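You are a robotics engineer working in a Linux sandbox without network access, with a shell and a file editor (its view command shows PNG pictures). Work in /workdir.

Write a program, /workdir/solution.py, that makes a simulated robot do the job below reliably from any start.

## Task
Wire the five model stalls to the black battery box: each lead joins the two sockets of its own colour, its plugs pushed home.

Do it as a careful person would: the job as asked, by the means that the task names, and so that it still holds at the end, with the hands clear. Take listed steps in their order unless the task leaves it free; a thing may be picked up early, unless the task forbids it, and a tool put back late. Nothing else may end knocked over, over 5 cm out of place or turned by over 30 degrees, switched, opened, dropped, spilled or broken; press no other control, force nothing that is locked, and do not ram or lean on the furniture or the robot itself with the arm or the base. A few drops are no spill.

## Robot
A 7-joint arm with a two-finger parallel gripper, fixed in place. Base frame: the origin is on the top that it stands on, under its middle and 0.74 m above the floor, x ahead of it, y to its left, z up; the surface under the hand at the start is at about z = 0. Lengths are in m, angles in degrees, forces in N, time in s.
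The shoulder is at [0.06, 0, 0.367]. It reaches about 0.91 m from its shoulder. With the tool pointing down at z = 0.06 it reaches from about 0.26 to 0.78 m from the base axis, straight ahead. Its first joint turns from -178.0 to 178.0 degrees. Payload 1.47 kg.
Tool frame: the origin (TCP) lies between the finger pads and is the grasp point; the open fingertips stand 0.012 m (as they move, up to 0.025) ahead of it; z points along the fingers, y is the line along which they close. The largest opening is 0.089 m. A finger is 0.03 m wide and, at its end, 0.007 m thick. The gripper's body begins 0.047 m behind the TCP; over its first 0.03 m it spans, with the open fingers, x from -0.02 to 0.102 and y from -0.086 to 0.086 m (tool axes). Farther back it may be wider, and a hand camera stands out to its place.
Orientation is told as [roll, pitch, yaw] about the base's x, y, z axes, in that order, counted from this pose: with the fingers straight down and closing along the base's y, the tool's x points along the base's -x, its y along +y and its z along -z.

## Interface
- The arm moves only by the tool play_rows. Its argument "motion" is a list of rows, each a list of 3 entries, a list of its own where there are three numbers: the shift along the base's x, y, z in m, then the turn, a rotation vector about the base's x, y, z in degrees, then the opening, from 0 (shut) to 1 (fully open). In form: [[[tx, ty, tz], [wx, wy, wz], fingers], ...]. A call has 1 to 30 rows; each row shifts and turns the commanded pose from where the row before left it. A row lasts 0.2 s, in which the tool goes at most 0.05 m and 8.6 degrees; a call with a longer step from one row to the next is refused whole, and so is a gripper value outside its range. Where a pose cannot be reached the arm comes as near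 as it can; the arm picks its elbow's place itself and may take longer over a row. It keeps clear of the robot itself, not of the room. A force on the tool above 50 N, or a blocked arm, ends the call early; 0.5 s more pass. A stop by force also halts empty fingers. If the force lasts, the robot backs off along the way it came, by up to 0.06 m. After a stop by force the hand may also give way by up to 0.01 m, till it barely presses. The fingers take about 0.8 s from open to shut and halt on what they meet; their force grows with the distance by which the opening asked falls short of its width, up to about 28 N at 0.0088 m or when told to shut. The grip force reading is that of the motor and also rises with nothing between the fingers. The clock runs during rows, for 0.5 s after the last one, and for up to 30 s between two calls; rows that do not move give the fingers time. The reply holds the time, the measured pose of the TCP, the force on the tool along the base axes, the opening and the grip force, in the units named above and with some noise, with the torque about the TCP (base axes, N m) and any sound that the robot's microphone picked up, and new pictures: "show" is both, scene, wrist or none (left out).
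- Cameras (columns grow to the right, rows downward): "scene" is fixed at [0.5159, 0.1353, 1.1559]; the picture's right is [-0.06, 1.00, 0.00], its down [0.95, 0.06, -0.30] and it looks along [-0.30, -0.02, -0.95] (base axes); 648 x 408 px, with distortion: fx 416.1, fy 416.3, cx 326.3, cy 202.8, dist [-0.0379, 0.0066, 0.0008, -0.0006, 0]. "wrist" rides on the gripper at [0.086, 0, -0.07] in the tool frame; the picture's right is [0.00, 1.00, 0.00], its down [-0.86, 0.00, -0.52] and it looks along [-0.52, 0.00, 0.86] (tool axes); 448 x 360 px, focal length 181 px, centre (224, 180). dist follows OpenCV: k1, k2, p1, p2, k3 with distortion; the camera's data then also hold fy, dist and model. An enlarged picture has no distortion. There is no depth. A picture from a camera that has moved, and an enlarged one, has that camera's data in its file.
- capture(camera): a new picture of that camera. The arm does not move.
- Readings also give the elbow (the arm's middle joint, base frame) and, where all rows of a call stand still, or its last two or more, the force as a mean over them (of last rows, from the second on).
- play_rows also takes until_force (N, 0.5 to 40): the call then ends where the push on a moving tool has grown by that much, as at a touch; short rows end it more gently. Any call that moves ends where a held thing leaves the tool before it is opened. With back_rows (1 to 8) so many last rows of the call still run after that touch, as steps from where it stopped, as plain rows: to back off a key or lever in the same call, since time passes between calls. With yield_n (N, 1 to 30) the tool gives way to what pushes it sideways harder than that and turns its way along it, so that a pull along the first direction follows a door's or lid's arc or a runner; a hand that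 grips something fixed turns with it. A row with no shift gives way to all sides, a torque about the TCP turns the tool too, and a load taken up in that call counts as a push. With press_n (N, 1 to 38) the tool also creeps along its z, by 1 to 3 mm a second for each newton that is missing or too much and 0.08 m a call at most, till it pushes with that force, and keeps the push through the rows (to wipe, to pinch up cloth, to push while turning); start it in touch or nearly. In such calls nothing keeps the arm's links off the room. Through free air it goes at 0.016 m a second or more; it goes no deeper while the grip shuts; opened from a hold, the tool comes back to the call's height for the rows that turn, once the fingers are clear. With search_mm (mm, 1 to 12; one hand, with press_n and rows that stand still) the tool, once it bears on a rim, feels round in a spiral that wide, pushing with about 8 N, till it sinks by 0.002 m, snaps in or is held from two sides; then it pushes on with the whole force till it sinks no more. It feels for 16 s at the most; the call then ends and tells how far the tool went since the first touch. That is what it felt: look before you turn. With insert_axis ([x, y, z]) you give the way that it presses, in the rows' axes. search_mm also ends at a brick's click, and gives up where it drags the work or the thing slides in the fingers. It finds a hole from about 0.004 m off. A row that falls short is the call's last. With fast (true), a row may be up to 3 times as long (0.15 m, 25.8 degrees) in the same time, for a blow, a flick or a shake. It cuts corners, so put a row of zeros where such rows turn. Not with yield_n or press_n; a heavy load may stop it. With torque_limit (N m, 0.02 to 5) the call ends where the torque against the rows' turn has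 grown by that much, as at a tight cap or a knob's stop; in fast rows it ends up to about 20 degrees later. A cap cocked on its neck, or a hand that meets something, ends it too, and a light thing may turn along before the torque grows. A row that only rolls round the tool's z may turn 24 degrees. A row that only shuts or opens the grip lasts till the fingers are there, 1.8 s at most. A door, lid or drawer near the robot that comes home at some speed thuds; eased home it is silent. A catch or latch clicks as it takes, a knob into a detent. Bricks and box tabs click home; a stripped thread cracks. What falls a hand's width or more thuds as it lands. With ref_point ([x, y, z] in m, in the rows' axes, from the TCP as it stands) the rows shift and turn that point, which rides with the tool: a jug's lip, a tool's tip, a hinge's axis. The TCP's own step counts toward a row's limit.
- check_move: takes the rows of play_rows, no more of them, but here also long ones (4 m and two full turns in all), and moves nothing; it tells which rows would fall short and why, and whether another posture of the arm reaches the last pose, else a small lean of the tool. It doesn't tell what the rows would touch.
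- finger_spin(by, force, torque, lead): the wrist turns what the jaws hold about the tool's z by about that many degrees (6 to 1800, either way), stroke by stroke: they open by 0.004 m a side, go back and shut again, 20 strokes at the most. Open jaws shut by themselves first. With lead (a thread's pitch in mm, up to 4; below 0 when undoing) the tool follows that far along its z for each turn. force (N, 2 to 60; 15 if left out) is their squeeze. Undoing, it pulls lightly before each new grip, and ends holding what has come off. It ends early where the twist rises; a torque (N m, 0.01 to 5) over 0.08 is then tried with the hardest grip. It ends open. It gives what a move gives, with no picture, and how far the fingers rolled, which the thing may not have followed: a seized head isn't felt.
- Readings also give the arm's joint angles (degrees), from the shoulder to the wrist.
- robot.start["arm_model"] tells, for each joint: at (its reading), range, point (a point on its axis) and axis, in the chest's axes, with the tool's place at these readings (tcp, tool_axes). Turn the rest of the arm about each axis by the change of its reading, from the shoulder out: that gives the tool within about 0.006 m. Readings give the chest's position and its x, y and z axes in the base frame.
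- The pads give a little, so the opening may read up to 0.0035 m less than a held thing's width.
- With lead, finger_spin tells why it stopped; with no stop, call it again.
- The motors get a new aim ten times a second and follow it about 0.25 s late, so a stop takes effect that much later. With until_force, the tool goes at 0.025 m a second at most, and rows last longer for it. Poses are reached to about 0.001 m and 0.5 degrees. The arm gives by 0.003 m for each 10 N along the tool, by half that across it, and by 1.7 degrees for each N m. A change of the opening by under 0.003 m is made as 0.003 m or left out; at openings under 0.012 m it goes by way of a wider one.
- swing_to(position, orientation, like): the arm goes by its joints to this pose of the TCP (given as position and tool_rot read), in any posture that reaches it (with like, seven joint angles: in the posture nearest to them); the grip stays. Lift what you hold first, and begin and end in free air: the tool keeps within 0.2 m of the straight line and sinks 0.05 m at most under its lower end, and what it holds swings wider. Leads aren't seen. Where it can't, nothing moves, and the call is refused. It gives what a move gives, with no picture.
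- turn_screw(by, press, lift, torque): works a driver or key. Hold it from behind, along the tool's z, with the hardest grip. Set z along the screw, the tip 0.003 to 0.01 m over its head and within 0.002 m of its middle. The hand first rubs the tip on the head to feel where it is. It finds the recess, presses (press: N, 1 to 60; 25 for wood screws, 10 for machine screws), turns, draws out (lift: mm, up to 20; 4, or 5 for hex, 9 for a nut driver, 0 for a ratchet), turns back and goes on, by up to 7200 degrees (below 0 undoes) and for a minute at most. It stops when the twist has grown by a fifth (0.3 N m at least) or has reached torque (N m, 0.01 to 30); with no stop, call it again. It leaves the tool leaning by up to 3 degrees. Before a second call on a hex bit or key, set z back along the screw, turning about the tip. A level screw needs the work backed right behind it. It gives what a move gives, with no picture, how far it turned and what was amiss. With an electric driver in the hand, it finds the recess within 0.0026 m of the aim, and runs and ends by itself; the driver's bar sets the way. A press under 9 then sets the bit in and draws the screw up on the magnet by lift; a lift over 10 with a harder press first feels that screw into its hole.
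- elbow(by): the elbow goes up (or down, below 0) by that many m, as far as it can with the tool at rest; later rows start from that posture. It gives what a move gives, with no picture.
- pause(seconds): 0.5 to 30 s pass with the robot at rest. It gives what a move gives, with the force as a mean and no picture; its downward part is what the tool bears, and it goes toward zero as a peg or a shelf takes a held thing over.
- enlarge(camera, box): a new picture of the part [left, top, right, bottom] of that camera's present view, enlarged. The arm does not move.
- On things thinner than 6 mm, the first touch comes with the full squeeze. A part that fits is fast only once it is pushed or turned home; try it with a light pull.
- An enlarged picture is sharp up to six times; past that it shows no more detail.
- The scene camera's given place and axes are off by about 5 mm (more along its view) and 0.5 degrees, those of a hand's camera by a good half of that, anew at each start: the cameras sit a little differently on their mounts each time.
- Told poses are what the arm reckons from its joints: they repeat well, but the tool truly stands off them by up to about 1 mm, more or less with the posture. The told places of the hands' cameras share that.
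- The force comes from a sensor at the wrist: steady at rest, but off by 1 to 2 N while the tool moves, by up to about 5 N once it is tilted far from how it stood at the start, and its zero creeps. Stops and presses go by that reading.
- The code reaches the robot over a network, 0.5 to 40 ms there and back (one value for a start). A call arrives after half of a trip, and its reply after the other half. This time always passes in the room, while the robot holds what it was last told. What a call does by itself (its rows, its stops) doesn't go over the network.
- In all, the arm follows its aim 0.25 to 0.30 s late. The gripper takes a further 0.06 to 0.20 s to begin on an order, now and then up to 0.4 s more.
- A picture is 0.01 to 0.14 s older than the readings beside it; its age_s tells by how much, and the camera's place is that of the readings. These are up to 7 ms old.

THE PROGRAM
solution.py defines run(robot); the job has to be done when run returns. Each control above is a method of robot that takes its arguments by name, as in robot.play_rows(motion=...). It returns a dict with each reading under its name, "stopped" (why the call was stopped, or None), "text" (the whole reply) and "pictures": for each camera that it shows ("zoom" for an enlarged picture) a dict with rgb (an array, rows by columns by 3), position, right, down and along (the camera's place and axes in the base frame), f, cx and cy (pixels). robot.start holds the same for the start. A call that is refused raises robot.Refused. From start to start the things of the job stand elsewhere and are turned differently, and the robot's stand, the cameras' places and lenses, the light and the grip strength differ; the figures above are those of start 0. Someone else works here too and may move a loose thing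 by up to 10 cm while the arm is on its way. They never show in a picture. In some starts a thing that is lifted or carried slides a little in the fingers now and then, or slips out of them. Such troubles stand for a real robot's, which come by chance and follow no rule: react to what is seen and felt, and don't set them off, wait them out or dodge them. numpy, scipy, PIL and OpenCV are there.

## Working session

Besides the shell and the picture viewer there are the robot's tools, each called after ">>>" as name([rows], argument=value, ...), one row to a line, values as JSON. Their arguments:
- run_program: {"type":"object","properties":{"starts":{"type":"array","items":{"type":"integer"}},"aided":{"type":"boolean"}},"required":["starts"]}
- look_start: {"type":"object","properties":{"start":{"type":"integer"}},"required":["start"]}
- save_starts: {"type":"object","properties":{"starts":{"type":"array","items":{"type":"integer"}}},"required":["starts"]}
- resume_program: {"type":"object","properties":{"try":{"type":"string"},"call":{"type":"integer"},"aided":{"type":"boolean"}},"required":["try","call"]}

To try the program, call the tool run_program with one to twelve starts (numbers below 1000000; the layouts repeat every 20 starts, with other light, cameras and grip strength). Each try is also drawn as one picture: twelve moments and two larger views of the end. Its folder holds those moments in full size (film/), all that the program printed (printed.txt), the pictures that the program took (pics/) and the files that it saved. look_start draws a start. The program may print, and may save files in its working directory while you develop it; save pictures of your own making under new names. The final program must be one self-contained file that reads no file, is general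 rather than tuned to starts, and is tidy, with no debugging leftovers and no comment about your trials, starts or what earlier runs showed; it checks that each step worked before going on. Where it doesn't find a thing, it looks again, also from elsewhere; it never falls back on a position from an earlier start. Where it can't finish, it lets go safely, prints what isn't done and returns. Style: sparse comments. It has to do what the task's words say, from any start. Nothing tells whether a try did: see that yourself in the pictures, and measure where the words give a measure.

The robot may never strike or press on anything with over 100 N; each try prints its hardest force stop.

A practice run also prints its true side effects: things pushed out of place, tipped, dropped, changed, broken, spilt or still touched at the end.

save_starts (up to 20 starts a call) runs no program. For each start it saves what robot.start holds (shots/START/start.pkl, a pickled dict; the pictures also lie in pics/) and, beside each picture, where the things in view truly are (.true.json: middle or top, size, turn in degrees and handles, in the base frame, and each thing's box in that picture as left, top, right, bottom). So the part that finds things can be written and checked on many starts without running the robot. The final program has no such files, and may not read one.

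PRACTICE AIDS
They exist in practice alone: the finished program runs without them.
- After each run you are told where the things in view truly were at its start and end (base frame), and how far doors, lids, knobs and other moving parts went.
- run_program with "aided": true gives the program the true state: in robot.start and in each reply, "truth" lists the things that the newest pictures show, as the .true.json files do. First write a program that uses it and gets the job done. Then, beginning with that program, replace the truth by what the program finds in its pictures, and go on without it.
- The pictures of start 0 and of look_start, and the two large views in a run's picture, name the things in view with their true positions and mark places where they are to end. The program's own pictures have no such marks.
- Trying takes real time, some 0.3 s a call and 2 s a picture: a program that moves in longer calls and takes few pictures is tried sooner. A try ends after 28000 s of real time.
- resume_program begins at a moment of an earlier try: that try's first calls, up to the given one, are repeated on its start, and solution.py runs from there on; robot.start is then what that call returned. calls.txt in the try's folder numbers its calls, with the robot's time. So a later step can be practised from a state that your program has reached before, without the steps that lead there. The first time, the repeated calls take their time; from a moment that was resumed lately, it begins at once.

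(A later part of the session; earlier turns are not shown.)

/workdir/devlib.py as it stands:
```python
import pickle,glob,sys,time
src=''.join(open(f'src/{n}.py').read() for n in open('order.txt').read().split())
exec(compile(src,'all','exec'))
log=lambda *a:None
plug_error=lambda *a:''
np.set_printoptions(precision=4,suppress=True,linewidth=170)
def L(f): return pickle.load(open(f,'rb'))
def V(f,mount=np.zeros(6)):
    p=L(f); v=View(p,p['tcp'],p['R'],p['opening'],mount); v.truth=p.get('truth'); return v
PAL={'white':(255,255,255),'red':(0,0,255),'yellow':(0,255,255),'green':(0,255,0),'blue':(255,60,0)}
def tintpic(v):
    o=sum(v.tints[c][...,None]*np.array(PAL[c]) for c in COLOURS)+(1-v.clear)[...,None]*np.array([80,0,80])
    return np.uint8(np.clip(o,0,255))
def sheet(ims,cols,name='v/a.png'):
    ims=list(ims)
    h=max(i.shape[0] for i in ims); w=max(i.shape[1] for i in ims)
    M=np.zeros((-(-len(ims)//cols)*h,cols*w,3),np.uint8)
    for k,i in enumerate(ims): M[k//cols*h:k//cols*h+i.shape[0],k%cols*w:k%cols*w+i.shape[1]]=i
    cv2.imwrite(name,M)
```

```bash
cd /workdir; cat src/see.py src/plug.py
```

```text
COLOURS = ("white", "red", "yellow", "green", "blue")
LENS = np.array([0.086, 0.0, -0.07])


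def ramp(x, zero, one):
    return np.clip((x - zero) / (one - zero), 0.0, 1.0)


def corners(x, y, z):
    return np.array([[a, b, c] for a in x for b in y for c in z])


def disc(radius, size=None):
    n = int(np.ceil(size or radius))
    r = np.hypot(*np.mgrid[-n:n + 1, -n:n + 1])
    return np.float32(np.clip(radius + 0.5 - r, 0, 1))


def ring_mean(image, inner, outer):
    kernel = disc(outer) - (disc(inner, outer) if inner else 0)
    return cv2.filter2D(image, -1, kernel / kernel.sum(), borderType=cv2.BORDER_CONSTANT)


def tints_of(rgb, scale):
    """How much each pixel looks like each lead colour, from 0 to 1; `scale` is in pixels per metre."""
    rgb = cv2.GaussianBlur(np.float32(rgb) / 255, (0, 0), 0.6)
    red, green, blue = cv2.split(rgb)
    hue, sat, val = cv2.split(cv2.cvtColor(rgb, cv2.COLOR_RGB2HSV))
    hue = (hue + 60) % 360 - 60
    lit = ramp(val * sat, 0.06, 0.12)
    # Overexposed wood turns yellow and then white, but unlike a plug's highlight it does so over a wide area.
    clipped = ramp(green, 0.94, 0.98)
    glare = ramp(cv2.blur(clipped, (int(0.07 * scale) + 1,) * 2), 0.18, 0.28)
    pale = ramp(red, 0.96, 0.99) * ramp(blue - 0.6 * green, 0, 0.06)
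    yellow = lit * ramp(hue + 30 * (sat - 0.4), 43, 49) * ramp(hue, 85, 72) * ramp(sat, 0.2, 0.3)
    tints = {
        "white": ramp(sat, 0.27, 0.15) * ramp(val, 0.45, 0.58) * (1 - glare * clipped * ramp(blue, 0.97, 0.92)),
        "red": lit * ramp(hue - 20 * (sat - 0.6), 11, 6) * ramp(hue, -30, -20) * ramp(sat, 0.33, 0.45),
        "yellow": np.maximum(yellow * (1 - pale), clipped * pale * (1 - glare) * ramp(blue, 0.94, 0.9)),
        "green": lit * ramp(hue, 72, 90) * ramp(hue, 152, 142) * ramp(sat, 0.15, 0.25),
        "blue": lit * ramp(hue, 195, 207) * ramp(hue, 255, 242) * ramp(sat, 0.22, 0.36),
    }
    # A face that shines is pale, but keeps a rim of its colour.
    shine, face = ramp(val, 0.7, 0.8) * ramp(sat, 0.36, 0.3), np.ones((int(0.0055 * scale) * 2 + 1,) * 2)
    for colour in COLOURS[1:]:
        enclosed = shine * cv2.morphologyEx(tints[colour], cv2.MORPH_CLOSE, face)
        tints[colour] = np.maximum(tints[colour], enclosed)
        tints["white"] *= 1 - enclosed
    return tints


def finger_boxes(opening):
    """Boxes (x, y, z ranges in the tool frame) that hold the finger on the +y side."""
    half = opening / 2
    tip = 0.025 - 0.013 * (opening / 0.089) ** 2
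    return [((-0.0155, 0.0155), (half, half + 0.0075), (tip - 0.046, tip)),
            ((-0.009, 0.009), (half, half + 0.0145), (tip - 0.046, tip - 0.008)),
            ((-0.013, 0.013), (half, half + 0.026), (tip - 0.06, tip - 0.038)),
            ((-0.012, 0.012), (half, 0.062 + 0.27 * opening), (tip - 0.09, tip - 0.06))]


class View:
    """A picture of the hand camera, with the camera's place corrected by `mount`."""

    def __init__(self, picture, tcp, tool, opening, mount):
        self.rgb = picture["rgb"]
        self.tcp, self.tool, self.opening = tcp, tool, opening
        self.told_origin = np.array(picture["position"], float)
        self.told_axes = np.column_stack([picture[k] for k in ("right", "down", "along")])
        self.f = picture["f"]
        self.centre = np.array([picture["cx"], picture["cy"]]) - 0.5
        self.set_mount(mount)
        self.clear = self.clear_of_hand()
        self.tints = {c: t * self.clear for c, t in tints_of(self.rgb, self.f / max(self.origin[2], 0.14)).items()}

    def set_mount(self, mount):
        self.origin = self.told_origin + self.told_axes @ mount[:3]
        self.axes = self.told_axes @ Rotation.from_rotvec(mount[3:]).as_matrix()

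    def depth(self, points):
        return (points - self.origin) @ self.axes[:, 2]

    def project(self, points):
        d = (points - self.origin) @ self.axes
        return self.centre + self.f * d[..., :2] / np.maximum(d[..., 2:], 0.004)

    def ray(self, pixel):
        d = (np.asarray(pixel, float) - self.centre) / self.f
        return unit(d @ self.axes[:, :2].T + self.axes[:, 2])

    def on_level(self, pixel, z):
        ray = self.ray(pixel)
        return self.origin + ray * (z - self.origin[2]) / ray[..., 2:]

    def sample(self, image, points):
        pixel = np.float32(self.project(points))
        shape = pixel.shape[:-1]
        pixel = pixel.reshape(1, -1, 2) if len(shape) != 2 else pixel
        return cv2.remap(image, pixel[..., 0], pixel[..., 1], cv2.INTER_LINEAR).reshape(shape + image.shape[2:])

    def clear_of_hand(self):
        clear = np.ones(self.rgb.shape[:2], np.float32)
        boxes = [corners(*b) * [1, s, 1] for b in finger_boxes(self.opening) for s in (-1, 1)]
        for box in boxes + [corners((-0.03, 0.028), (-0.058, 0.058), (-0.075, -0.044))]:
            pixel = np.clip(self.project(self.tcp + box @ self.tool.T), -5000, 5000)
            cv2.fillConvexPoly(clear, cv2.convexHull(np.int32(pixel)), 0.0)
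        return clear


def grid(low, high, cell, z):
    x, y = np.meshgrid(np.arange(low[0], high[0], cell), np.arange(low[1], high[1], cell), indexing="ij")
    return np.dstack([x, y, np.full_like(x, z)])


def plan_view(views, layer, points):
    """Mean of a layer of the views at the points, over the views that show each point."""
    total = sum(v.sample((layer(v).T * v.clear.T).T, points) for v in views)
    seen = sum(v.sample(v.clear, points) for v in views)
    return (total.T / np.maximum(seen, 0.5).T).T


# The model in its own frame: x from the battery box to the stalls, y along the rows.
SLOTS = np.arange(-2, 3)
BOX_HOLES = np.array([[-0.070, 0.052 * k, 0.042] for k in SLOTS])
STALL_HOLES = np.array([[0.010, 0.064 * k, 0.028] for k in SLOTS])
HOLES = np.vstack([BOX_HOLES, STALL_HOLES])
ROOFS = np.array([[0.073, 0.064 * k, 0.075] for k in SLOTS])


def placed(points, pose):
    c, s = np.cos(pose[2]), np.sin(pose[2])
    return points @ np.array([[c, s, 0], [-s, c, 0], [0, 0, 1]]) + [pose[0], pose[1], 0.0]


def unplaced(points, pose):
    return placed(points - [pose[0], pose[1], 0.0], (0.0, 0.0, -pose[2]))


def find_model(views, sockets=None, last=None):
    """Rough pose of the model from its coloured rings, blocks and roofs; how well it fits, and the last pose."""
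    low, high, cell, border = np.array([-0.05, -0.6]), np.array([0.7, 0.7]), 0.003, 60
    yaws = np.radians(np.arange(-60, 60, 1.5))
    if last is not None:
        low, high, yaws = last[:2] - 0.3, last[:2] + 0.3, last[2] + yaws
    parts = []
    for spots, first, inner, outer, rim in ((BOX_HOLES, 0, 0.006, 0.012, 0.024), (STALL_HOLES, 5, 0, 0.014, 0.03),
                                            (ROOFS, 5, 0, 0.025, 0.05)):
        points = grid(low, high, cell, spots[0, 2])
        answers = []
        for colour in COLOURS:
            tint = plan_view(views, lambda v: v.tints[colour], points)
            answer = ring_mean(tint, inner / cell, outer / cell) - ring_mean(tint, 1.35 * outer / cell, rim / cell)
            answers.append(np.pad(np.clip(answer, 0, 0.7), border))
        if sockets:
            parts += [(spots[sockets[c][first > 0] - first], answer) for c, answer in zip(COLOURS, answers)]
        else:
            parts += zip(spots, [np.max(answers, 0)] * 5)
    rows, cols = points.shape[:2]
    scores = np.zeros((len(yaws), rows, cols), np.float32)
    for score, yaw in zip(scores, yaws):
        for spot, answer in parts:
            i, j = np.int32(np.round(placed(spot, (0, 0, yaw))[:2] / cell)) + border
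            score += answer[i:i + rows, j:j + cols] / len(parts)
    k, i, j = np.unravel_index(scores.argmax(), scores.shape)
    stays = scores[len(yaws) // 2, rows // 2 - 1:rows // 2 + 2, cols // 2 - 1:cols // 2 + 2].max()
    return np.array([*points[i, j, :2], yaws[k]]), scores.max(), stays


def find_hole(view, place, on_box, reach):
    """The socket's centre, on the level of `place` and within `reach` of it, or None."""
    cell = 0.0004
    span = (0.017 if on_box else 0.009) / cell
    n = int(np.ceil(span)) + int(reach / cell)
    points = grid((-n, -n), (n + 1, n + 1), 1, 0) * cell + place
    rgb = view.sample(np.float32(view.rgb), points)
    if on_box:
        feature = rgb.max(2)
        pattern = disc(0.012 / cell, span) - disc(0.0063 / cell, span)
    else:
        middle = rgb[n - 25:n + 26, n - 25:n + 26].reshape(-1, 3)
        feature = np.minimum(np.linalg.norm(rgb - np.median(middle, 0), axis=2), 70).astype(np.float32)
        pattern = disc(0.0037 / cell, span)
    match = cv2.matchTemplate(feature, pattern, cv2.TM_CCOEFF_NORMED)
    i, j = np.unravel_index(match.argmax(), match.shape)
    if match[i, j] < 0.6 or not (0 < i < len(match) - 1 and 0 < j < len(match) - 1):
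        return None
    fine = [(a - c) / (2 * (a - 2 * b + c) - 1e-9) for a, b, c in (match[i - 1:i + 2, j], match[i, j - 1:j + 2])]
    found = place + cell * np.array([i + fine[0] - len(match) // 2, j + fine[1] - len(match) // 2, 0])
    around = found + span * cell * heading(np.arange(0, 360, 45))
    return found if view.sample(view.clear, around).min() > 0.5 else None


def sight_holes(views, pose, reach, skip=()):
    sights = []
    for view in views:
        for k, place in enumerate(placed(HOLES, pose)):
            found = None if k in skip else find_hole(view, place, k < 5, reach)
            if found is not None:
                sights.append((view, k, view.project(found)))
    return sights


def misses(sights, holes):
    return np.array([(v.project(holes[k]) - pixel) * v.depth(holes[k]) / v.f for v, k, pixel in sights])


# A plug in its own frame: the origin in the middle of its body, x toward the pin.
Plug = namedtuple("Plug", "centre axis match")
TIP = 0.023
BODY = np.vstack([corners((-a - 0.0012, a), (-b, b), (-c, c)) for a, b, c in
                  ((0.013, 0.0046, 0.0046), (0.0116, 0.006, 0.0046), (0.0116, 0.0046, 0.006))])
RELIEF = np.array([[x, r * np.cos(a), r * np.sin(a)] for x, r in ((-0.014, 0.0043), (-0.0247, 0.0027), (-0.029, 0.0017))
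                   for a in np.radians(np.arange(0, 360, 45))])


def plug_frame(axis):
    across = unit(np.cross(UP, axis) + [1e-9, 0, 0])
    return np.array([axis, across, np.cross(axis, across)])


def outside(pixels, shape):
    """How far each pixel lies outside the convex hull of the shape's pixels."""
    hull = cv2.convexHull(np.float32(shape), returnPoints=False)[:, 0]
    first, second = shape[hull], shape[np.roll(hull, -1)]
    normals = unit((second - first)[:, ::-1] * [1, -1])
    return (pixels @ normals.T - (normals * first).sum(1)).max(1)


class Patch:
    """Samples of one colour in a view, round the place where a plug is sought."""

    def __init__(self, view, tint, usable, place, span=0.036, n=56):
        self.view = view
        self.scale = view.f / view.depth(place)
        steps = np.linspace(-span, span, n) * self.scale
        pixels = np.float32(np.dstack(np.meshgrid(steps, steps)) + view.project(place))
        smooth = cv2.GaussianBlur(tint, (0, 0), max(0.3, 0.35 * (steps[1] - steps[0])))
        keep = cv2.remap(usable, pixels[..., 0], pixels[..., 1], cv2.INTER_LINEAR) > 0.9
        self.tint = cv2.remap(smooth, pixels[..., 0], pixels[..., 1], cv2.INTER_LINEAR)[keep]
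        self.pixels = pixels[keep].astype(float)

    def gap(self, centre, frame):
        return np.minimum(*[outside(self.pixels, self.view.project(centre + part @ frame))
                            for part in (BODY, RELIEF)]) / self.scale

    def misfit(self, centre, frame, blur):
        return ramp(self.gap(centre, frame), blur, -blur) - self.tint

    def match(self, centre, frame):
        """The colour's share inside the outline, less its share just round it."""
        gap = self.gap(centre, frame)
        inner, rim = self.tint[gap < -0.0006], self.tint[(gap > 0.0012) & (gap < 0.007)]
        return inner.mean() - rim.mean() if len(inner) > 50 and len(rim) > 80 else 0.0


def fit_plug(patches, centre, axis, slack=(0.02, 0.02, 0.02, 1.0, 0.3), blurs=(0.003, 0.0012)):
    """The pose near the given one whose outline fits the patches: centre, axis and match."""
    slack, frame = np.array(slack), plug_frame(axis)

    def pose(x):
        return centre + x[:3], plug_frame(unit(axis + x[3:] @ frame[1:]))

    def residual(x, blur):
        return np.concatenate([p.misfit(*pose(x), blur) for p in patches] + [2 * x / slack])

    x = np.zeros(5)
    for blur in blurs:
        x = least_squares(residual, x, args=(blur,), x_scale=[1, 1, 1, 60, 60], max_nfev=14, ftol=1e-4).x
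    centre, frame = pose(x)
    return Plug(centre, frame[0], float(np.mean([p.match(centre, frame) for p in patches])))


def plug_spots(views, tints, around, reach):
    """Places where all the views show a lump of the colour as thick as a plug."""
    cell, levels = 0.002, np.arange(0.006, 0.1, 0.005)
    answers = []
    for z in levels:
        points = grid(around[:2] - reach, around[:2] + reach, cell, z)
        tint = np.min([v.sample(t, points) for v, t in zip(views, tints)], 0)
        answers.append(ring_mean(tint, 0, 2.2) + 0.5 * ring_mean(tint, 2.2, 5.5)
                       - 1.5 * ring_mean(tint, 8.5, 11.5) - z)
    best = np.max(answers, 0)
    peaks = np.argwhere((best == cv2.dilate(best, np.ones((11, 11)))) & (best > 0.7))
    peaks = sorted(peaks, key=lambda p: -best[p[0], p[1]])[:6]
    return [np.array([*points[i, j, :2], levels[np.argmax([a[i, j] for a in answers])]]) for i, j in peaks]


def find_plugs(views, colour, usable, around, reach):
    """The loose plugs of a colour; `usable` masks out what else has that colour in each view."""
    tints = [v.tints[colour] * u for v, u in zip(views, usable)]
    plugs = []
    for spot in plug_spots(views, tints, around, reach):
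        patches = [Patch(v, t, u, spot) for v, t, u in zip(views, tints, usable)]
        axes = heading(np.arange(0.0, 360.0, 20.0))
        axis = min(axes, key=lambda a: sum(np.sum(p.misfit(spot, plug_frame(a), 0.003) ** 2) for p in patches))
        first = fit_plug(patches, spot, axis)
        plug = max(first, fit_plug(patches, first.centre, -first.axis), key=lambda p: p.match)
        if plug.match > 0.55:
            plugs.append(plug)
    kept = []
    for plug in sorted(plugs, key=lambda p: p.centre[2] - p.match):
        if all(np.linalg.norm(v.project(plug.centre) - v.project(p.centre)) * v.depth(p.centre) / v.f > 0.009
               for p in kept for v in views):
            kept.append(plug)
    return kept


# How a plug sits in the hand: its middle in the tool frame, and its pin's angle from the tool's z toward x.
Hold = namedtuple("Hold", "centre angle")


def pin_axis(angle):
    a = np.radians(angle)
    return np.stack([np.sin(a), np.zeros_like(a), np.cos(a)], -1)


def held_edges(end_on, on_edge, with_pin):
    """A held plug's edges as the hand camera sees them: `end_on` if its front face shows, `on_edge` if it is rolled.

    Rows: along, toward the camera, across, radius there (mm), the edge's normal in the picture (deg), weight.
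    """
    far = 1 if end_on else -1
    if on_edge:
        rows = [(10.5, -far * (4.9 - y), y, 2.5, normal, 2) for y, normal in ((2, 22.5), (3.2, 22.5), (4.9, 45))]
        rows += [(s, 0, 4.9, 2.5, 90, 1) for s in (-7, -3, 1, 5, 9)] + [(-11.7, 0, 4.9, 2.5, 135, 2)]
    else:
        rows = [(10.5, -3.5 * far, y, 2.5, 0, 2) for y in (3.0, 3.6, 4.2)] + [(10.5, -3.5 * far, 3.5, 2.5, 45, 2)]
        rows += [(s, 3.5, 3.5, 2.5, 90, 1) for s in (-7, -3, 1, 5, 9)]
        rows += [(-11.7, 3.5 * far, 3.5, 2.5, normal, 1.5) for normal in (135, 180)]
    rows += [(s, 0, 0, r, 90, 1) for s, r in ((-18.9, 3.6), (-21, 3.25), (-23.1, 2.95))]
    rows += [(-24.65, 1.6 * far, 2.2, 0, 135, 2), (-24.65, 0.7 * far, 2.6, 0, 112.5, 2)]
    if not end_on:
        rows += [(s, r * np.cos(a), r * np.sin(a), 0, normal, 0.7) for s, r in ((-14.2, 4.3), (-24.65, 2.7))
                 for a, normal in ((0.15, 0), (0.6, 22.5))]
    if with_pin:
        rows += [(18, 0, 0, 2.5, 90, 0.7), (20, 0, 0, 2.5, 90, 0.7), (21.7, 0, 0, 1.8, 67.5, 1.5),
                 (22.7, -1.1 * far, 0.4, 0, 0, 2)]
        rows += [(10.5, 3.5, y, 2.5, 0, 1) for y in (0.6, 1.7) if not end_on and not on_edge]
    rows = np.array(rows) * [0.001, 0.001, 0.001, 0.001, 1, 1]
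    return np.vstack([rows, rows * [1, 1, -1, 1, -1, 1]])


def edge_maps(rgb):
    """How clearly each pixel lies on an edge, for eight directions of the edge, one under another."""
    image = cv2.GaussianBlur(np.sqrt(np.float32(rgb) / 255 + 0.03), (0, 0), 0.9)
    gx, gy = cv2.Sobel(image, -1, 1, 0), cv2.Sobel(image, -1, 0, 1)
    strongest = cv2.dilate(np.sqrt((gx ** 2 + gy ** 2).sum(2)), np.ones((5, 5))) + 0.12
    slopes = [np.linalg.norm(gx * np.sin(a) - gy * np.cos(a), axis=2) for a in np.radians(np.arange(8) * 22.5)]
    return np.float32(np.vstack([(slopes[k] - 0.7 * slopes[k - 4]) / strongest for k in range(8)]))


def edge_scores(view, maps, centres, angles, skews, with_pin):
    scores, height = np.zeros(len(angles)), len(view.rgb)
    for end_on in np.unique(angles > 54):
        edges, some = held_edges(end_on, view.opening > 0.0145, with_pin), (angles > 54) == end_on
        axes = pin_axis(angles[some]) + np.outer(np.radians(skews[some]), [0, 1, 0])
        frames = np.stack([axes, pin_axis(angles[some] + 90), np.broadcast_to([0, 1, 0], axes.shape)], 1)
        points = view.tcp + (centres[some, None] + edges[:, :3] @ frames) @ view.tool.T
        pixels = view.project(points)
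        pixels += view.f * edges[:, 3:4] * heading(edges[:, 4] - 90)[:, :2] / view.depth(points)[..., None]
        rows = np.clip(pixels[..., 1], 0, height - 1) + height * (np.round(edges[:, 4] / 22.5) % 8)
        values = cv2.remap(maps, np.float32(pixels[..., 0]), np.float32(rows), cv2.INTER_LINEAR)
        scores[some] = values @ edges[:, 5] / edges[:, 5].sum()
    return scores


def fit_hold(view, hold, slide, swing, with_pin=True):
    """The hold that fits the edges in a view, within that much slide and swing about the grip; and its score."""
    maps, lever = edge_maps(view.rgb), np.clip((hold.centre[0] + 0.006) / 1.3, 0, 0.013)
    grip = (hold.centre - lever * pin_axis(hold.angle)) * [1, 0, 1]
    # Along the plug, along the line of sight, across the fingers, swing and skew.
    best, steps = np.array([0, 0, 0, hold.angle, 0]), np.array([0.0004, 0.0015, 0.00025, 1.6, 1.0])
    across, along = (0, 0, 9, 0, 5), (int(slide / 0.0004), int(slide / 0.003), 0, int(swing / 1.6), 0)
    for scale, counts, blur in ((1, across, 3), (1, along, 3), (1, across, 1), (0.33, (4, 3, 1, 4, 1), 1)):
        x = best + scale * steps * np.stack(np.meshgrid(*[np.arange(-n, n + 1) for n in counts]), -1).reshape(-1, 5)
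        axes = pin_axis(x[:, 3])
        centres = grip + (x[:, :1] + lever) * axes + x[:, 1:2] * pin_axis(-40.0) + x[:, 2:3] * [0, 1, 0]
        scores = edge_scores(view, cv2.dilate(maps, np.ones((blur, blur))), centres, x[:, 3], x[:, 4], with_pin)
        strays = (x - [0, 0, 0, hold.angle, 0]) / [0.6 * slide, 0.4 * slide, 0.003, swing, 5]
        k = np.argmax(scores - 0.02 * (strays ** 2).sum(1))
        best = x[k]
    return Hold(centres[k] + [0, TIP * np.radians(best[4]), 0], best[3]), scores[k]


def cord_by(view, hole, terrain):
    """The bearing from a socket toward a cord that lies where the plug's face will be, or None."""
    angles = np.arange(0.0, 360.0, 5.0)
    points = hole + np.array([0.0083, 0.009, 0.0097])[:, None, None] * heading(angles)
    colours = np.sqrt(view.sample(np.float32(view.rgb) / 255, points).mean(0) + 0.03)
    behind = np.abs(wrap(angles - bearing(hole - view.origin))) < 28
    seen = (view.sample(view.clear, points).min(0) > 0.5) & ~terrain.hides(view.origin, points[1]) & ~behind
    if seen.sum() < 20:
        return None
    colours, angles = colours[seen], angles[seen]
    near = np.median([np.roll(colours, k, 0) for k in range(-8, 9)], 0)
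    odd = np.maximum(np.linalg.norm(colours - np.median(colours, 0), axis=1) / 0.25,
                     np.linalg.norm(colours - near, axis=1) / 0.09)
    log('  odd', np.sort(odd)[-3].round(2), seen.sum())  # DEV
    if np.sum(odd > 1) < 3:
        return None
    spokes = np.exp(1j * np.radians(angles[odd > 1]))
    return np.angle(spokes.mean() if abs(spokes.mean()) > 0.3 else 1j * np.sqrt(np.mean(spokes ** 2)), deg=True)
```

```bash
cd /workdir; cat lg.py; python3 lg.py 024_start4 | cut -c1-260
```

```text
import sys,re
r=sys.argv[1]; want=sys.argv[2:] 
blocks=open(f'runs/{r}/log.txt').read().split('=====')[1:]
for n,b in enumerate(blocks):
    if want and str(n) not in want: continue
    L=b.splitlines(); out=[f'{n}:'+L[0].strip()]
    for l in L[1:]:
        w=l.split(); num=lambda s:[float(x) for x in re.findall(r'-?\d+\.?\d*(?:e-?\d+)?',s)]
        if want:
            if not l.startswith(('grasp','ways','inspect')) and not l.startswith('  # pic'): print(re.sub(r'\s+',' ',l).replace("{'until_force': ",'u').replace('stopped in row','STOP').replace('the force on the tool changed by as much as was ask','')[:175])
            continue
        if l.startswith('PLAN'): x=num(l); out.append(f'at({x[0]:.2f},{x[1]:.2f},{x[2]:.3f})a{x[3]:.0f}')
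        elif l.startswith('SIGHT'): out.append('s'+w[w.index('slope')+1]+'/'+w[w.index('slope')+2])
        elif l.startswith('touch'): x=re.search(r'\] (0\.\d+) \[',L[L.index(l)+1]); out.append('o%.0f'%(1000*float(x.group(1))) if x and abs(float(x.group(1))-.012)>.0007 else '')
        elif l.startswith('  HELD'):
            x=num(l); s=f'h{x[3]:.0f}'+{'far':'F','near':'','prior':'P'}[w[2]]
            if 'tiperr' in w:
                e,da=float(w[w.index('tiperr')+1]),float(w[w.index('da')+1])
                if e>2 or abs(da)>4: s+=f'[e{e:.0f},{da:+.0f}]'
            out.append(s)
        elif l.startswith('PIVOT'): out.append('PIV%.0f'%num(l)[0]+'!'*('True' in l))
        elif l.startswith('track'):
            m=re.search(r'merr\[(.*?)\]',l); e=max(map(abs,num(m.group(1)))) if m else 0
            if e>2: out.append(f'merr{e:.0f}')
        elif l.startswith('contact'): out.append('c%.1f'%num(l)[2]+'s'*('snap' in l))
        elif l.startswith('SEARCH'): x=num(l); out.append(f'S({x[0]:.0f},{x[1]:.0f},{x[2]:.0f})')
        elif l.startswith('push'): x=num(l); out.append(f'p{x[0]:.0f}:{x[3]:.1f}'+'s'*('snap' in l))
        elif l.startswith('DEPTH'): out.append(f'=>{w[1][0]}{w[3]}T{w[5]}')
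        elif l.startswith(('STUCK','HOOKED','LOST','CRASH','FINAL','NOTE')): out.append('!'+' '.join(w[1:] if l.startswith(('STUCK','NOTE')) else w).replace('the ','')[:200 if l.startswith('FINAL') else 50])
        elif 'play_' in l and 'stopped in row' in l and 'as much as' not in l and 'press_n' not in l: out.append('#'+w[1]+'HARD')
    print(' '.join(out))
0:yellow [1, 8] 31.3 at(0.16,-0.19,0.020)a30 s-7/0.72  h29 h30 h31 c-1.5 c-6.0 p18:-10.9s p21:-10.9s =>T-0.3/0.46T-0
1:yellow [8] 102.4 at(0.27,-0.18,0.020)a110 s3/0.93  h110 h111 PIV-2 h15[e2,-0] h14[e2,+1] h15 c-3.1 p18:-6.2 p25:-13.5 =>F-3.7/0.21T5 h8F h8 h9 !sweep -100 30 -0.0 h8 c-0.1 c-3.6 p18:-9.7s p21:-10.0s =>T0.2/0.42T0
2:white [3, 5] 224.6 at(0.21,0.26,0.020)a30 s-3/0.9  h29 h29P h29 c-4.9 p18:-9.6s p21:-9.7s =>T-0.2/0.38T-0
3:white [5] 292.3 at(0.38,0.28,0.020)a90 s1/0.85  h89 h90 PIV-4 h14 h13 h13 !sweep 146 30 -0.1 h13 c-4.1 p18:-9.5s p21:-9.8s =>T1.3/0.42T0
4:red [2, 9] 403.9 at(0.20,0.34,0.020)a30 s-3/0.95  h30 h30 h30P !sweep -95 15 -1.4 h30P !sweep -108 15 -1.4 h30P !sweep 75 24 -1.2 h30P c-4.1 p18:-8.9 p25:-10.9s p21:-13.0s =>T-1.3/0.33T-0
5:red [9] 503.7 at(0.35,0.27,0.020)a90 s0/0.93  h90 h90P PIV-4 h14 h14 h14 c-4.3 p18:-10.1s p21:-16.4s =>T-1.8/0.34T0
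6:green [4, 7] 606.9 at(0.18,-0.31,0.020)a30 s0/0.98  h29 h32 h31 h29 !sweep -75 12 -1.4 h31 c-6.7 p18:-11.1s p21:-11.0s =>T0.4/0.30T1
7:green [7] 688.3 at(0.36,0.29,0.020)a90 s2/0.95  h91 h91 PIV-4 h15 h15 h15 c-5.1 p18:-9.0s p21:-11.2s =>T-2.4/0.39T0
8:blue [0, 6] 786.3 at(0.20,0.42,0.020)a30 s-6/0.96  h30 h30 h29 c-1.5 c-1.6 c-1.5 c-1.7 c-1.2 c-1.5 c-6.5 p18:-11.1s p21:-12.8s =>T-0.8/0.40T1
9:blue [6] 878.1 !blue plug lies out of fingers' reach
10:blue [6] 882.6 !blue plug lies out of fingers' reach
11:blue [6] 886.9 !blue plug lies out of fingers' reach !FINAL white3:-0 white5:0 red2:-0 red9:0 yellow1:-0 yellow8:1 green4:1 green7:0 blue0:1 blue6:OUT cpu 39
12:blue [6] 897.9 !blue plug lies out of fingers' reach
13:blue [6] 903.9 !blue plug lies out of fingers' reach
14:blue [6] 910.8 !blue plug lies out of fingers' reach !FINAL white3:-0 white5:0 red2:-0 red9:0 yellow1:-0 yellow8:1 green4:1 green7:0 blue0:1 blue6:OUT cpu 44
15:blue [6] 925.4 !blue plug lies out of fingers' reach
16:blue [6] 932.1 !blue plug lies out of fingers' reach
17:blue [6] 939.2 !blue plug lies out of fingers' reach !FINAL white3:-0 white5:0 red2:-0 red9:0 yellow1:-0 yellow8:1 green4:1 green7:0 blue0:1 blue6:OUT cpu 50
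```

```bash
cd /workdir; ls runs | tail -20; ls runs/024_start4 | head -5; ls runs/024_start4 | grep -v pkl; ls runs/*.png 2>/dev/null | tail; cat cu.py ov.py ins2.py
```

```text
021_start4
021_start5
021_start6
021_start7
021_start8
021_start9
022_start0
022_start12
022_start4
022_start7
023_start1
023_start15
023_start4
023_start7
024_start1
024_start11
024_start13
024_start15
024_start4
024_start7
calls.txt
film
film.png
log.txt
pics
calls.txt
film
film.png
log.txt
pics
printed.txt
solution.py
exec(open('ov.py').read().split("\nif __"+"name__")[0])
num=lambda s:[float(x) for x in re.findall(r'-?\d+\.?\d*(?:e-?\d+)?',s)]
def case(r,pic):
    Ls=open(f'runs/{r}/log.txt').read().splitlines(); v=V(f'runs/{r}/v{pic:03d}.pkl',mount_of(r))
    for i,l in enumerate(Ls):
        if l.startswith('====='): k=int(num(l)[0]); col=l.split()[1]
        if l.startswith('calibrate'): pose=np.array(num(re.search(r'\[(.*?)\]',l).group(1))[6:9])
        if l.startswith('  HELD') and l.endswith(f'pic {pic}'):
            x=num(l); h=Hold(np.array(x[:3])/1000,x[3]); break
    m=[l for l in Ls[i:i+30] if l.startswith('contact')][0]; j=Ls.index(m,i); c=np.array(num(m)[:3])/1000
    while 'play_' not in Ls[j]: j-=1
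    tcp=np.array(num(re.findall(r'\[[^\]]*\]',Ls[j])[0]))
    hole=tcp-c+v.tool@(h.centre+TIP*pin_axis(h.angle)); hole[2]=HOLES[k,2]
    return v,h,hole,k,col
if __name__=='__main__':
    ims=[]
    for a in sys.argv[2:]:
        s,pic=a.split('/'); v,h,hole,k,col=case(f'{sys.argv[1]}_start{s}',int(pic))
        c=np.int32(v.project(hole+.008*UP)); im=cv2.getRectSubPix(v.rgb[...,::-1].copy(),(130,150),(float(c[0]),float(c[1]))); K=2.8
        im=cv2.resize(im,None,fx=K,fy=K,interpolation=cv2.INTER_CUBIC); P=lambda p:(v.project(p)-c+[65,75])*K-.5
        def poly(p,col): cv2.polylines(im,[np.int32(P(p)*16)],True,col,1,cv2.LINE_AA,4)
        poly(hole+(.0037 if k>4 else .0063)*heading(np.arange(0,360,15.)),(255,0,255))
        tip=v.tcp+v.tool@(h.centre+TIP*pin_axis(h.angle)); poly(tip+.0015*UP+.0025*heading(np.arange(0,360,15.)),(255,255,0)); poly(tip+.01*UP+placed(corners((-.006,.006),(-.006,.006),[0])[[0,1,3,2]],(0,0,np.radians(side_and_lean(v.tool)[0]))),(255,255,0))
        cv2.putText(im,a,(4,18),0,.6,(0,255,255),2); ims.append(im)
    sheet(ims,5)
exec(open('devlib.py').read())
import re
def mount_of(r):
    l=[x for x in open(f'runs/{r}/log.txt') if x.startswith('calibrate')][0]
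    return np.array([float(x) for x in re.search(r'\[(.*?)\]',l).group(1).split()])[:6]
def tplugs(v,c=None):
    out=[]
    for t in v.truth or []:
        if t['name'].endswith(' plug') and (c is None or t['name'].startswith(c)):
            tilt=np.radians(t['tilt']); ax=-np.cos(tilt)*UP+np.sin(tilt)*heading(t['yaw']-90.)
            out.append(Plug(np.array(t['centre'])+.001*ax,ax,1))
    return out
def draw(im,v,p,col,k=1):
    for part in (BODY,RELIEF):
        px=(v.project(p.centre+part@plug_frame(p.axis))+.5)*k-.5
        cv2.polylines(im,[cv2.convexHull(np.int32(np.clip(px,-3000,3000)*16))],True,col,1,cv2.LINE_AA,4)
if __name__=='__main__':
    r=sys.argv[1]; ims=[]
    for n in sys.argv[2:]:
        v=V(f'runs/{r}/v{int(n):03d}.pkl',mount_of(r))
        for im in (v.rgb[...,::-1],tintpic(v)):
            im=cv2.resize(im[70:290,114:334],None,fx=2,fy=2,interpolation=cv2.INTER_CUBIC); v2=V(f'runs/{r}/v{int(n):03d}.pkl',mount_of(r)); v2.centre=v2.centre-[114,70]
            for p in tplugs(v): draw(im,v2,p,(255,0,255),2)
            ims.append(im)
    sheet(ims,4)
import sys,re,glob,numpy as np
num=lambda s:[float(x) for x in re.findall(r'-?\d+\.?\d*(?:e-?\d+)?',s)]
for r in sorted(glob.glob(f'runs/{sys.argv[1]}*')):
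    L=open(r+'/log.txt').read().splitlines(); blk=-1
    def F(i):
        while 'play_' not in L[i]: i-=1
        return np.array(num(re.findall(r'\[[^\]]*\]',L[i])[2]))
    for i,l in enumerate(L):
        if l.startswith('====='): blk+=1; name=l.split()[1][0]+l.split()[2].strip('[],')
        if l.startswith('FINAL'): break
        if l.startswith('  HELD'): h=l
        if l.startswith('contact'):
            w=h.split(); 
            if 'tiperr' not in w or float(w[w.index('tiperr')+1])>5: continue
            f0=F(i-2); s=f"{r[-2:]}/{blk} {name} {w[1]}{w[2][0]} sd{w[-3]} p{w[-1]} c{np.array(num(l)[:3])} F{(F(i)-f0).round(1)}"
            for k in range(i+1,i+25):
                if L[k].startswith('SEARCH'): s+=f" S{np.array(num(L[k])[:3])} F{(F(k)-f0).round(0)}"
                if L[k].startswith('push 18'): s+=f" P{np.array(num(L[k])[1:4])} F{(F(k)-f0).round(0)}"+'s'*('snap' in L[k])
                if L[k].startswith('DEPTH'): break
            print(re.sub(r' +',' ',s).replace('[ ','[').replace(' ]',']').replace('.]',']').replace('. ',' '))
```

```bash
cd /workdir; for s in 7 15 1 11 13; do echo "--- $s"; python3 lg.py 024_start$s | cut -c1-330 | awk '!/out of fingers/ || c++<2'; done
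```

```text
--- 7
0:white [3, 5] 29.5 at(0.20,0.30,0.020)a30 s-3/0.78  h29 h29P h31 c-4.0 p18:-9.3s p21:-9.2s =>T0.9/0.35T-0
1:white [5] 92.4 at(0.31,0.32,0.020)a90 s0/0.74  h89 h91 PIV-5 h16 h16 h16 c-2.8 c-2.8 c-2.7 c-1.7 c-2.9 c-3.2 p18:-4.8 p25:-15.4s p21:-16.1s =>T-1.1/0.37T0
2:yellow [1, 8] 206.7 at(0.20,-0.17,0.020)a30 s-4/0.92  h29 h30 h29 c-5.6 p18:-10.0s p21:-10.0s =>T0.6/0.47T-0
3:yellow [8] 280.5 at(0.30,-0.18,0.020)a100 s8/0.95  h94 h96[e2,+2] PIV-5 h20 h19 h19 !sweep 42 15 0.6 h19 !sweep 42 12 0.7 h19 !sweep 220 30 0.3 h20 c-3.9 p18:-9.3s p21:-9.5s =>T0.5/0.46T0
4:red [2, 9] 403.9 at(0.20,0.37,0.020)a30 s-4/0.94  h30 h31 h29 !sweep -90 15 -0.6 h28 !sweep 42 30 -0.6 h28 !sweep 220 21 -0.9 h28[e3,-2] c-5.8 p18:-10.4s p21:-10.3s =>T-0.3/0.33T-0
5:red [9] 493.9 at(0.31,0.30,0.020)a90 s0/0.92  h90 h92 PIV-4 h16[e2,-1] h16 h17 c-2.2 c-0.9 c-0.9 c-1.2 c-1.4 c-3.6 p18:-5.6 p25:-11.7 p32:-19.6s p21:-19.8s =>T-11.5/0.23T0
6:green [4, 7] 613.8 at(0.20,-0.21,0.020)a30 s0/0.98  h29 h29 h30 c-2.9 c-2.8 c-1.3 c-2.9 c-1.9 c-3.0 c-2.5 c-1.4 c-3.2 p18:-5.7 p25:-5.7 p32:-8.2 p32:-12.6 =>F0.1/0.42TOUT h30P[e12,+19] h30P[e12,+19] !green plug is not to be made out in fingers
7:green [4, 7] 748.6 at(0.27,0.33,0.025)a96 s-3/0.68  h93P[e25,+32] h93P[e27,-48] !green plug is not to be made out in fingers
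8:green [4, 7] 876.4 at(0.29,0.32,0.020)a30 s-1/0.95 o17 h29 h29 h28 c-2.1 c-2.5 c-0.9 c-2.7 c-2.8 c-3.2 p18:-9.1 p25:-8.9 p32:-10.1 p32:-12.2 =>F0.8/0.38T5 h28P[e8,-8] h20F[e10,+0] h23[e9,+4] c-4.6 p18:-4.7 p25:-4.8 p32:-5.8 p32:-6.7 =>F5.1/0.47TOUT h17[e9,+2] h17[e10,+1] h17[e9,+0] c-5.1 p18:-5.3 p25:-5.5 p32:-6.1 p32:-7.1 =>F
9:blue [0, 6] 1100.5 at(0.19,0.46,0.020)a30 s-4/0.94  h29 h29 h29P !sweep 152 30 -0.5 h29P !sweep 140 21 -0.6 h29P !sweep 318 30 -0.5 h30[e2,-1] c-4.4 p18:-6.1 p25:-10.5s p21:-10.5s =>T-0.3/0.30T-0
10:blue [6] 1194.5 at(0.32,-0.21,0.020)a100 s1/0.92  h100 h101 PIV-4 h18 h18 h18 c-4.8 p18:-9.5s p21:-11.3s =>T0.9/0.39T0 !gone white 5 !FINAL white3:1 white5:0 red2:-0 red9:0 yellow1:-0 yellow8:0 green4:OUT green7:OUT blue0:-0 blue6:0 cpu 47
--- 15
0:yellow [1, 8] 29.6 at(0.24,-0.25,0.020)a30 s-5/0.95  h29 h29 h28 c-3.0 c-4.3 p18:-5.7 p25:-10.5s p21:-10.6s =>T0.0/0.44T-0
1:yellow [8] 93.7 at(0.34,-0.32,0.020)a90 s4/0.91  h91F[e2,+2] h91 PIV-5 h16 h16 h15 !sweep 55 15 0.9 h15 !sweep 48 12 0.4 h15 !sweep 232 30 0.2 h16 c-3.0 p18:-7.5s p21:-9.6s =>T0.9/0.44T0
2:white [3, 5] 210.5 at(0.21,0.26,0.020)a30 s-4/0.95  h29 h29 h29P c-0.1 c-3.5 p18:-10.1s p21:-10.1s =>T0.5/0.44T-0
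3:white [5] 280.9 at(0.30,0.28,0.020)a90 s2/0.89  h90 h92[e3,+2] PIV-5 h16 h16 h16 c-2.1 c-2.2 c-2.2 c-3.2 p18:-5.1 p25:-6.8 p32:-10.8 p32:-20.7 =>F-10.6/0.18TOUT h16P[e20,-27] h16P[e20,-27] !white plug is not to be made out in fingers
4:white [5] 440.9 at(0.22,0.34,0.035)a84 s10/0.91  h73F[e4,+4] h73[e3,+4] PIV-8 h5F h5 h5 !sweep 146 30 -1.1 h5 c-3.1 p18:-6.4 p25:-13.0s p21:-12.9s =>T0.5/0.39T0
5:red [2, 9] 556.9 at(0.21,0.29,0.020)a30 s-2/0.95  h30 h31 h31P !sweep -110 15 -0.5 h31P !sweep -110 15 -0.5 h31P !sweep 65 30 -0.5 h31P c-6.5 p18:-10.2s p21:-10.2s =>T-0.5/0.38T-0
6:red [9] 651.0 at(0.31,0.22,0.020)a100 s2/0.94  h100 h101 PIV-4 h16 h16 h16 c-3.6 p18:-10.2s p21:-11.2s =>T0.4/0.47T0
7:green [4, 7] 751.1 at(0.23,-0.33,0.020)a30 s-2/0.98  h29 !LOST MODEL h30 h29 c-3.8 p18:-10.0s p21:-10.2s =>T-0.6/0.40T-0
8:green [7] 822.9 at(0.31,0.26,0.020)a90 s2/0.95  h90 h92[e3,+2] PIV-4 h17 h17 h17 c-5.3 p18:-9.4s p21:-9.5s =>T0.1/0.48T0
9:blue [0, 6] 920.6 at(0.21,0.37,0.020)a30 s-3/0.96  h29 h30 h18F[e6,-11] !sweep 109 15 -2.9 h23[e4,-7] c-1.4 c-1.3 c-1.6 c-1.5 c-1.5 c-1.7 c-1.9 c-5.9 p18:-10.6s p21:-10.8s =>T-1.4/0.32T1
10:blue [6] 1020.6 !blue plug lies out of fingers' reach
11:blue [6] 1025.9 !blue plug lies out of fingers' reach
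--- 1
0:yellow [1, 8] 31.8 at(0.20,-0.11,0.020)a30 s-5/0.91  h29 h28 h30 c-5.8 p18:-10.4s p21:-10.5s =>T-0.0/0.48T-0
1:yellow [8] 102.7 at(0.30,-0.12,0.020)a100 s8/0.91  h94 h95 PIV-3 h12F h13 h13 c-2.4 c-2.3 c-2.6 c-3.1 p18:-6.1 p25:-8.5 p32:-11.0 p32:-20.9 =>F-15.7/0.20T6 h13P[e16,-12] h13P[e17,-12] !yellow plug is not to be made out in fingers
2:yellow [8] 254.0 at(0.35,-0.10,0.020)a90 s11/0.96 !there is no room round yellow plug
3:yellow [8] 278.2 at(0.35,-0.10,0.020)a90 s10/0.95 !there is no room round yellow plug
4:white [3, 5] 305.2 at(0.21,0.36,0.020)a30 s-4/0.88  h29 h29 h29P c-4.8 p18:-10.1s p21:-10.2s =>T0.1/0.42T-0
5:white [5] 370.8 at(0.29,0.41,0.020)a90 s2/0.84  h89 h93[e2,+1] PIV-5 h16 h17 h16[e3,+1] c-2.2 c-2.6 c0.1 c-0.2 c-2.6 c-2.8 c0.2 c-3.2 p18:-4.8 p25:-8.8s p21:-8.8s =>T1.9/0.38T1
6:red [2, 9] 501.2 at(0.21,0.39,0.020)a30 s-3/0.93  h30 h29 h27 c-1.3 c-4.4 p18:-10.9s p21:-10.9s =>T-0.6/0.43T-0
7:red [9] 578.3 at(0.28,0.32,0.020)a90 s1/0.92  h91 h92 PIV-6 h11 h11 h12 c-6.1 p18:-10.1s p21:-10.5s =>T0.1/0.45T0
8:green [4, 7] 680.8 at(0.19,-0.19,0.020)a30 s-1/0.98  h30 !LOST MODEL h31[e3,-4] h32 h33 h33 h33P !sweep 162 30 -0.9 h33P !sweep 160 30 -0.8 h33P c-5.8 p18:-10.6s p21:-10.7s =>T-0.5/0.42T-0
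9:green [7] 799.2 at(0.32,0.48,0.020)a90 s12/0.96  h78P[e3,-5] h84F PIV-6 h14 h13 h14 !sweep -65 30 -0.5 h14 !sweep -72 30 -0.9 h15 !sweep 111 30 -1.0 h14 c-5.4 p18:-10.0s p21:-10.7s =>T0.1/0.49T1
10:blue [0, 6] 927.1 at(0.21,0.47,0.020)a30 s-4/0.94  h29 h28 h28P !sweep -125 30 -0.8 h28P c-3.5 p18:-10.6s p21:-10.6s =>T-0.9/0.39T-0
11:blue [6] 1008.2 at(0.29,-0.12,0.020)a110 s0/0.91  h110 h111 PIV-4 h16 h16 h16P !sweep 51 21 0.2 h17 !sweep 48 18 -0.5 h17P !sweep 228 30 -0.4 h17P c-4.0 p18:-8.4 p25:-11.6s p21:-17.8s =>T-4.0/0.27T0 !FINAL white3:-0 white5:1 red2:-0 red9:0 yellow1:-0 yellow8:OUT green4:-0 green7:1 blue0:-0 blue6:0 cpu 46
12:yellow [8] 1140.4 !yellow plug lies out of fingers' reach
13:yellow [8] 1146.9 !yellow plug lies out of fingers' reach
--- 11
0:yellow [1, 8] 31.7 at(0.18,-0.16,0.020)a30 s-4/0.96  h29 h34[e3,-3] h35[e2,-2] h35 c-5.1 p18:-6.9 p25:-11.1s p21:-11.0s =>T-0.2/0.44T-0
1:yellow [8] 110.0 at(0.29,-0.17,0.020)a90 s5/0.95  h86 h89 PIV-5 h16 h15 h15 c-1.3 c-1.4 c0.2 c-1.8 c0.0 c-2.6 c-0.5 c-1.1 c-3.7 p18:-5.9 p25:-11.5s p21:-19.0s =>T-10.3/0.26T0
2:white [3, 5] 239.5 at(0.16,0.31,0.020)a30 s-2/0.91  h29 h37F h37P h37P[e3,+5] c-3.7 p18:-8.3s p21:-8.3s =>T0.4/0.45T-0
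3:white [5] 320.2 at(0.29,0.34,0.020)a90 s2/0.89  h89 h95[e2,+1] PIV-6 h15 h15 h16 c-5.3 p18:-9.4s p21:-9.4s =>T0.4/0.41T0
4:red [2, 9] 429.4 at(0.16,0.39,0.020)a30 s-3/0.95  h30 h31[e3,-3] h31[e3,-3] c-1.4 c-4.6 p18:-11.0s p21:-11.1s =>T-0.9/0.38T-0
5:red [9] 506.5 at(0.28,0.31,0.020)a90 s1/0.94  h91 h93 PIV-4 h13 h13 h13 c-1.4 c-1.9 c-1.7 c-1.8 c-0.8 c-2.0 c-2.6 c-1.0 c-2.7 c-0.8 c-2.9 c-1.5 =>F9.3/0.56T9 h16 h16 h16 c-3.1 p18:-4.6 p25:-10.2s p21:-14.3s =>T0.2/0.46T0
6:green [4, 7] 673.1 at(0.17,-0.20,0.020)a30 s0/0.98  h29 h33[e2,-1] h33 h33P c-5.1 p18:-10.1s p21:-10.1s =>T-0.6/0.35T-0
7:green [7] 755.5 at(0.26,0.35,0.020)a90 s2/0.94  h90 h95 PIV-4 h17 h17 h18 !sweep 69 30 -0.5 h18 c-4.8 p18:-9.7s p21:-10.5s =>T0.1/0.48T0
8:blue [0, 6] 863.5 at(0.16,0.47,0.020)a30 s-3/0.95  h30 h29 h29P !sweep 140 21 0.7 h29P !blue plug is not to be made out in fingers
9:blue [0, 6] 962.8 at(0.30,-0.14,0.030)a36 #631HARD #632HARD !hand was stopped over blue plug
10:blue [0, 6] 986.0 at(0.29,-0.13,0.020)a110 s5/0.66 !there is no room round blue plug !FINAL white3:-0 white5:0 red2:-0 red9:0 yellow1:1 yellow8:1 green4:-0 green7:0 blue0:OUT blue6:OUT cpu 42
11:blue [0, 6] 1018.9 at(0.29,-0.13,0.020)a110 s5/0.66  h105P[e20,-5] !LOST MODEL h105P[e20,-5] !blue plug is not to be made out in fingers
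12:blue [0, 6] 1150.7 at(0.30,-0.13,0.020)a100 s3/0.9  h101 !LOST MODEL h108F PIV-4 h26 h27 !hand was stopped over socket !FINAL white3:-0 white5:0 red2:-0 red9:0 yellow1:1 yellow8:1 green4:-0 green7:0 blue0:OUT blue6:OUT cpu 51
--- 13
0:red [2, 9] 47.1 !red plug lies out of fingers' reach
1:red [2, 9] 54.0 !red plug lies out of fingers' reach
4:white [3, 5] 74.1 !no loose white plug is to be seen
6:yellow [1, 8] 128.4 at(0.21,0.30,0.020)a30 s7/0.75  h30[e7,-7] h31[e102,-89] h35[e60,-86] !arm finds no way with yellow plug
7:yellow [1, 8] 210.3 at(0.21,-0.17,0.020)a30 s-7/0.9  h30 h29 h28 c-4.1 p18:-10.2s p21:-10.1s =>T0.0/0.39T-0
8:yellow [8] 319.3 at(0.35,-0.22,0.020)a90 s3/0.93 o9 !fingers missed yellow plug
9:yellow [8] 350.1 at(0.35,-0.22,0.020)a100 s4/0.9  h100 h101 PIV-2 h25F h26 h26 c-3.6 p18:-8.9s p21:-9.2s =>T0.8/0.51T0
10:green [4, 7] 448.3 at(0.21,-0.25,0.020)a30 s-3/0.95  h29 h31 h32 !sweep 13 30 -0.9 h33 !sweep -82 30 -0.3 h33P !sweep 65 30 -0.8 h33P !green plug is not to be made out in fingers
11:green [4, 7] 566.0 at(0.28,0.30,0.024)a30 s11/0.88  h29 h28 h29 c-2.3 c-2.1 c-2.4 c-0.1 c-2.5 c-3.5 p18:-4.9 p25:-10.0s p21:-9.7s =>T0.4/0.36T1
12:green [7] 699.4 at(0.28,0.31,0.020)a90 s1/0.93  h90 h91 PIV-6 h14 h14 h14 c-5.5 p18:-9.8s p21:-10.0s =>T0.7/0.46T0
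13:blue [0, 6] 801.4 at(0.21,0.42,0.020)a30 s-2/0.93  h30 h29 h28 c-3.5 p18:-10.8s p21:-10.8s =>T-1.5/0.39T-0
17:white [3, 5] 894.3 !no loose white plug is to be seen
19:white [3, 5] 957.5 !no loose white plug is to be seen
20:red [2, 9] 1001.6 at(0.21,0.34,0.020)a30 s-1/0.92  h30 h31 h28[e2,-2] c-3.0 c-0.7 c-3.7 p18:-9.2s p21:-10.7s =>T-0.6/0.38T1
21:red [9] 1081.1 at(0.30,0.27,0.020)a100 s1/0.9  h100 h102 PIV-8 h19 h19 h19 c-4.3 p18:-9.3s p21:-9.6s =>T1.5/0.48T0
28:white [3, 5] 1228.9 !no loose white plug is to be seen !FINAL white3:OUT white5:OUT red2:1 red9:0 yellow1:-0 yellow8:0 green4:1 green7:0 blue0:-0 blue6:OUT cpu 61
```

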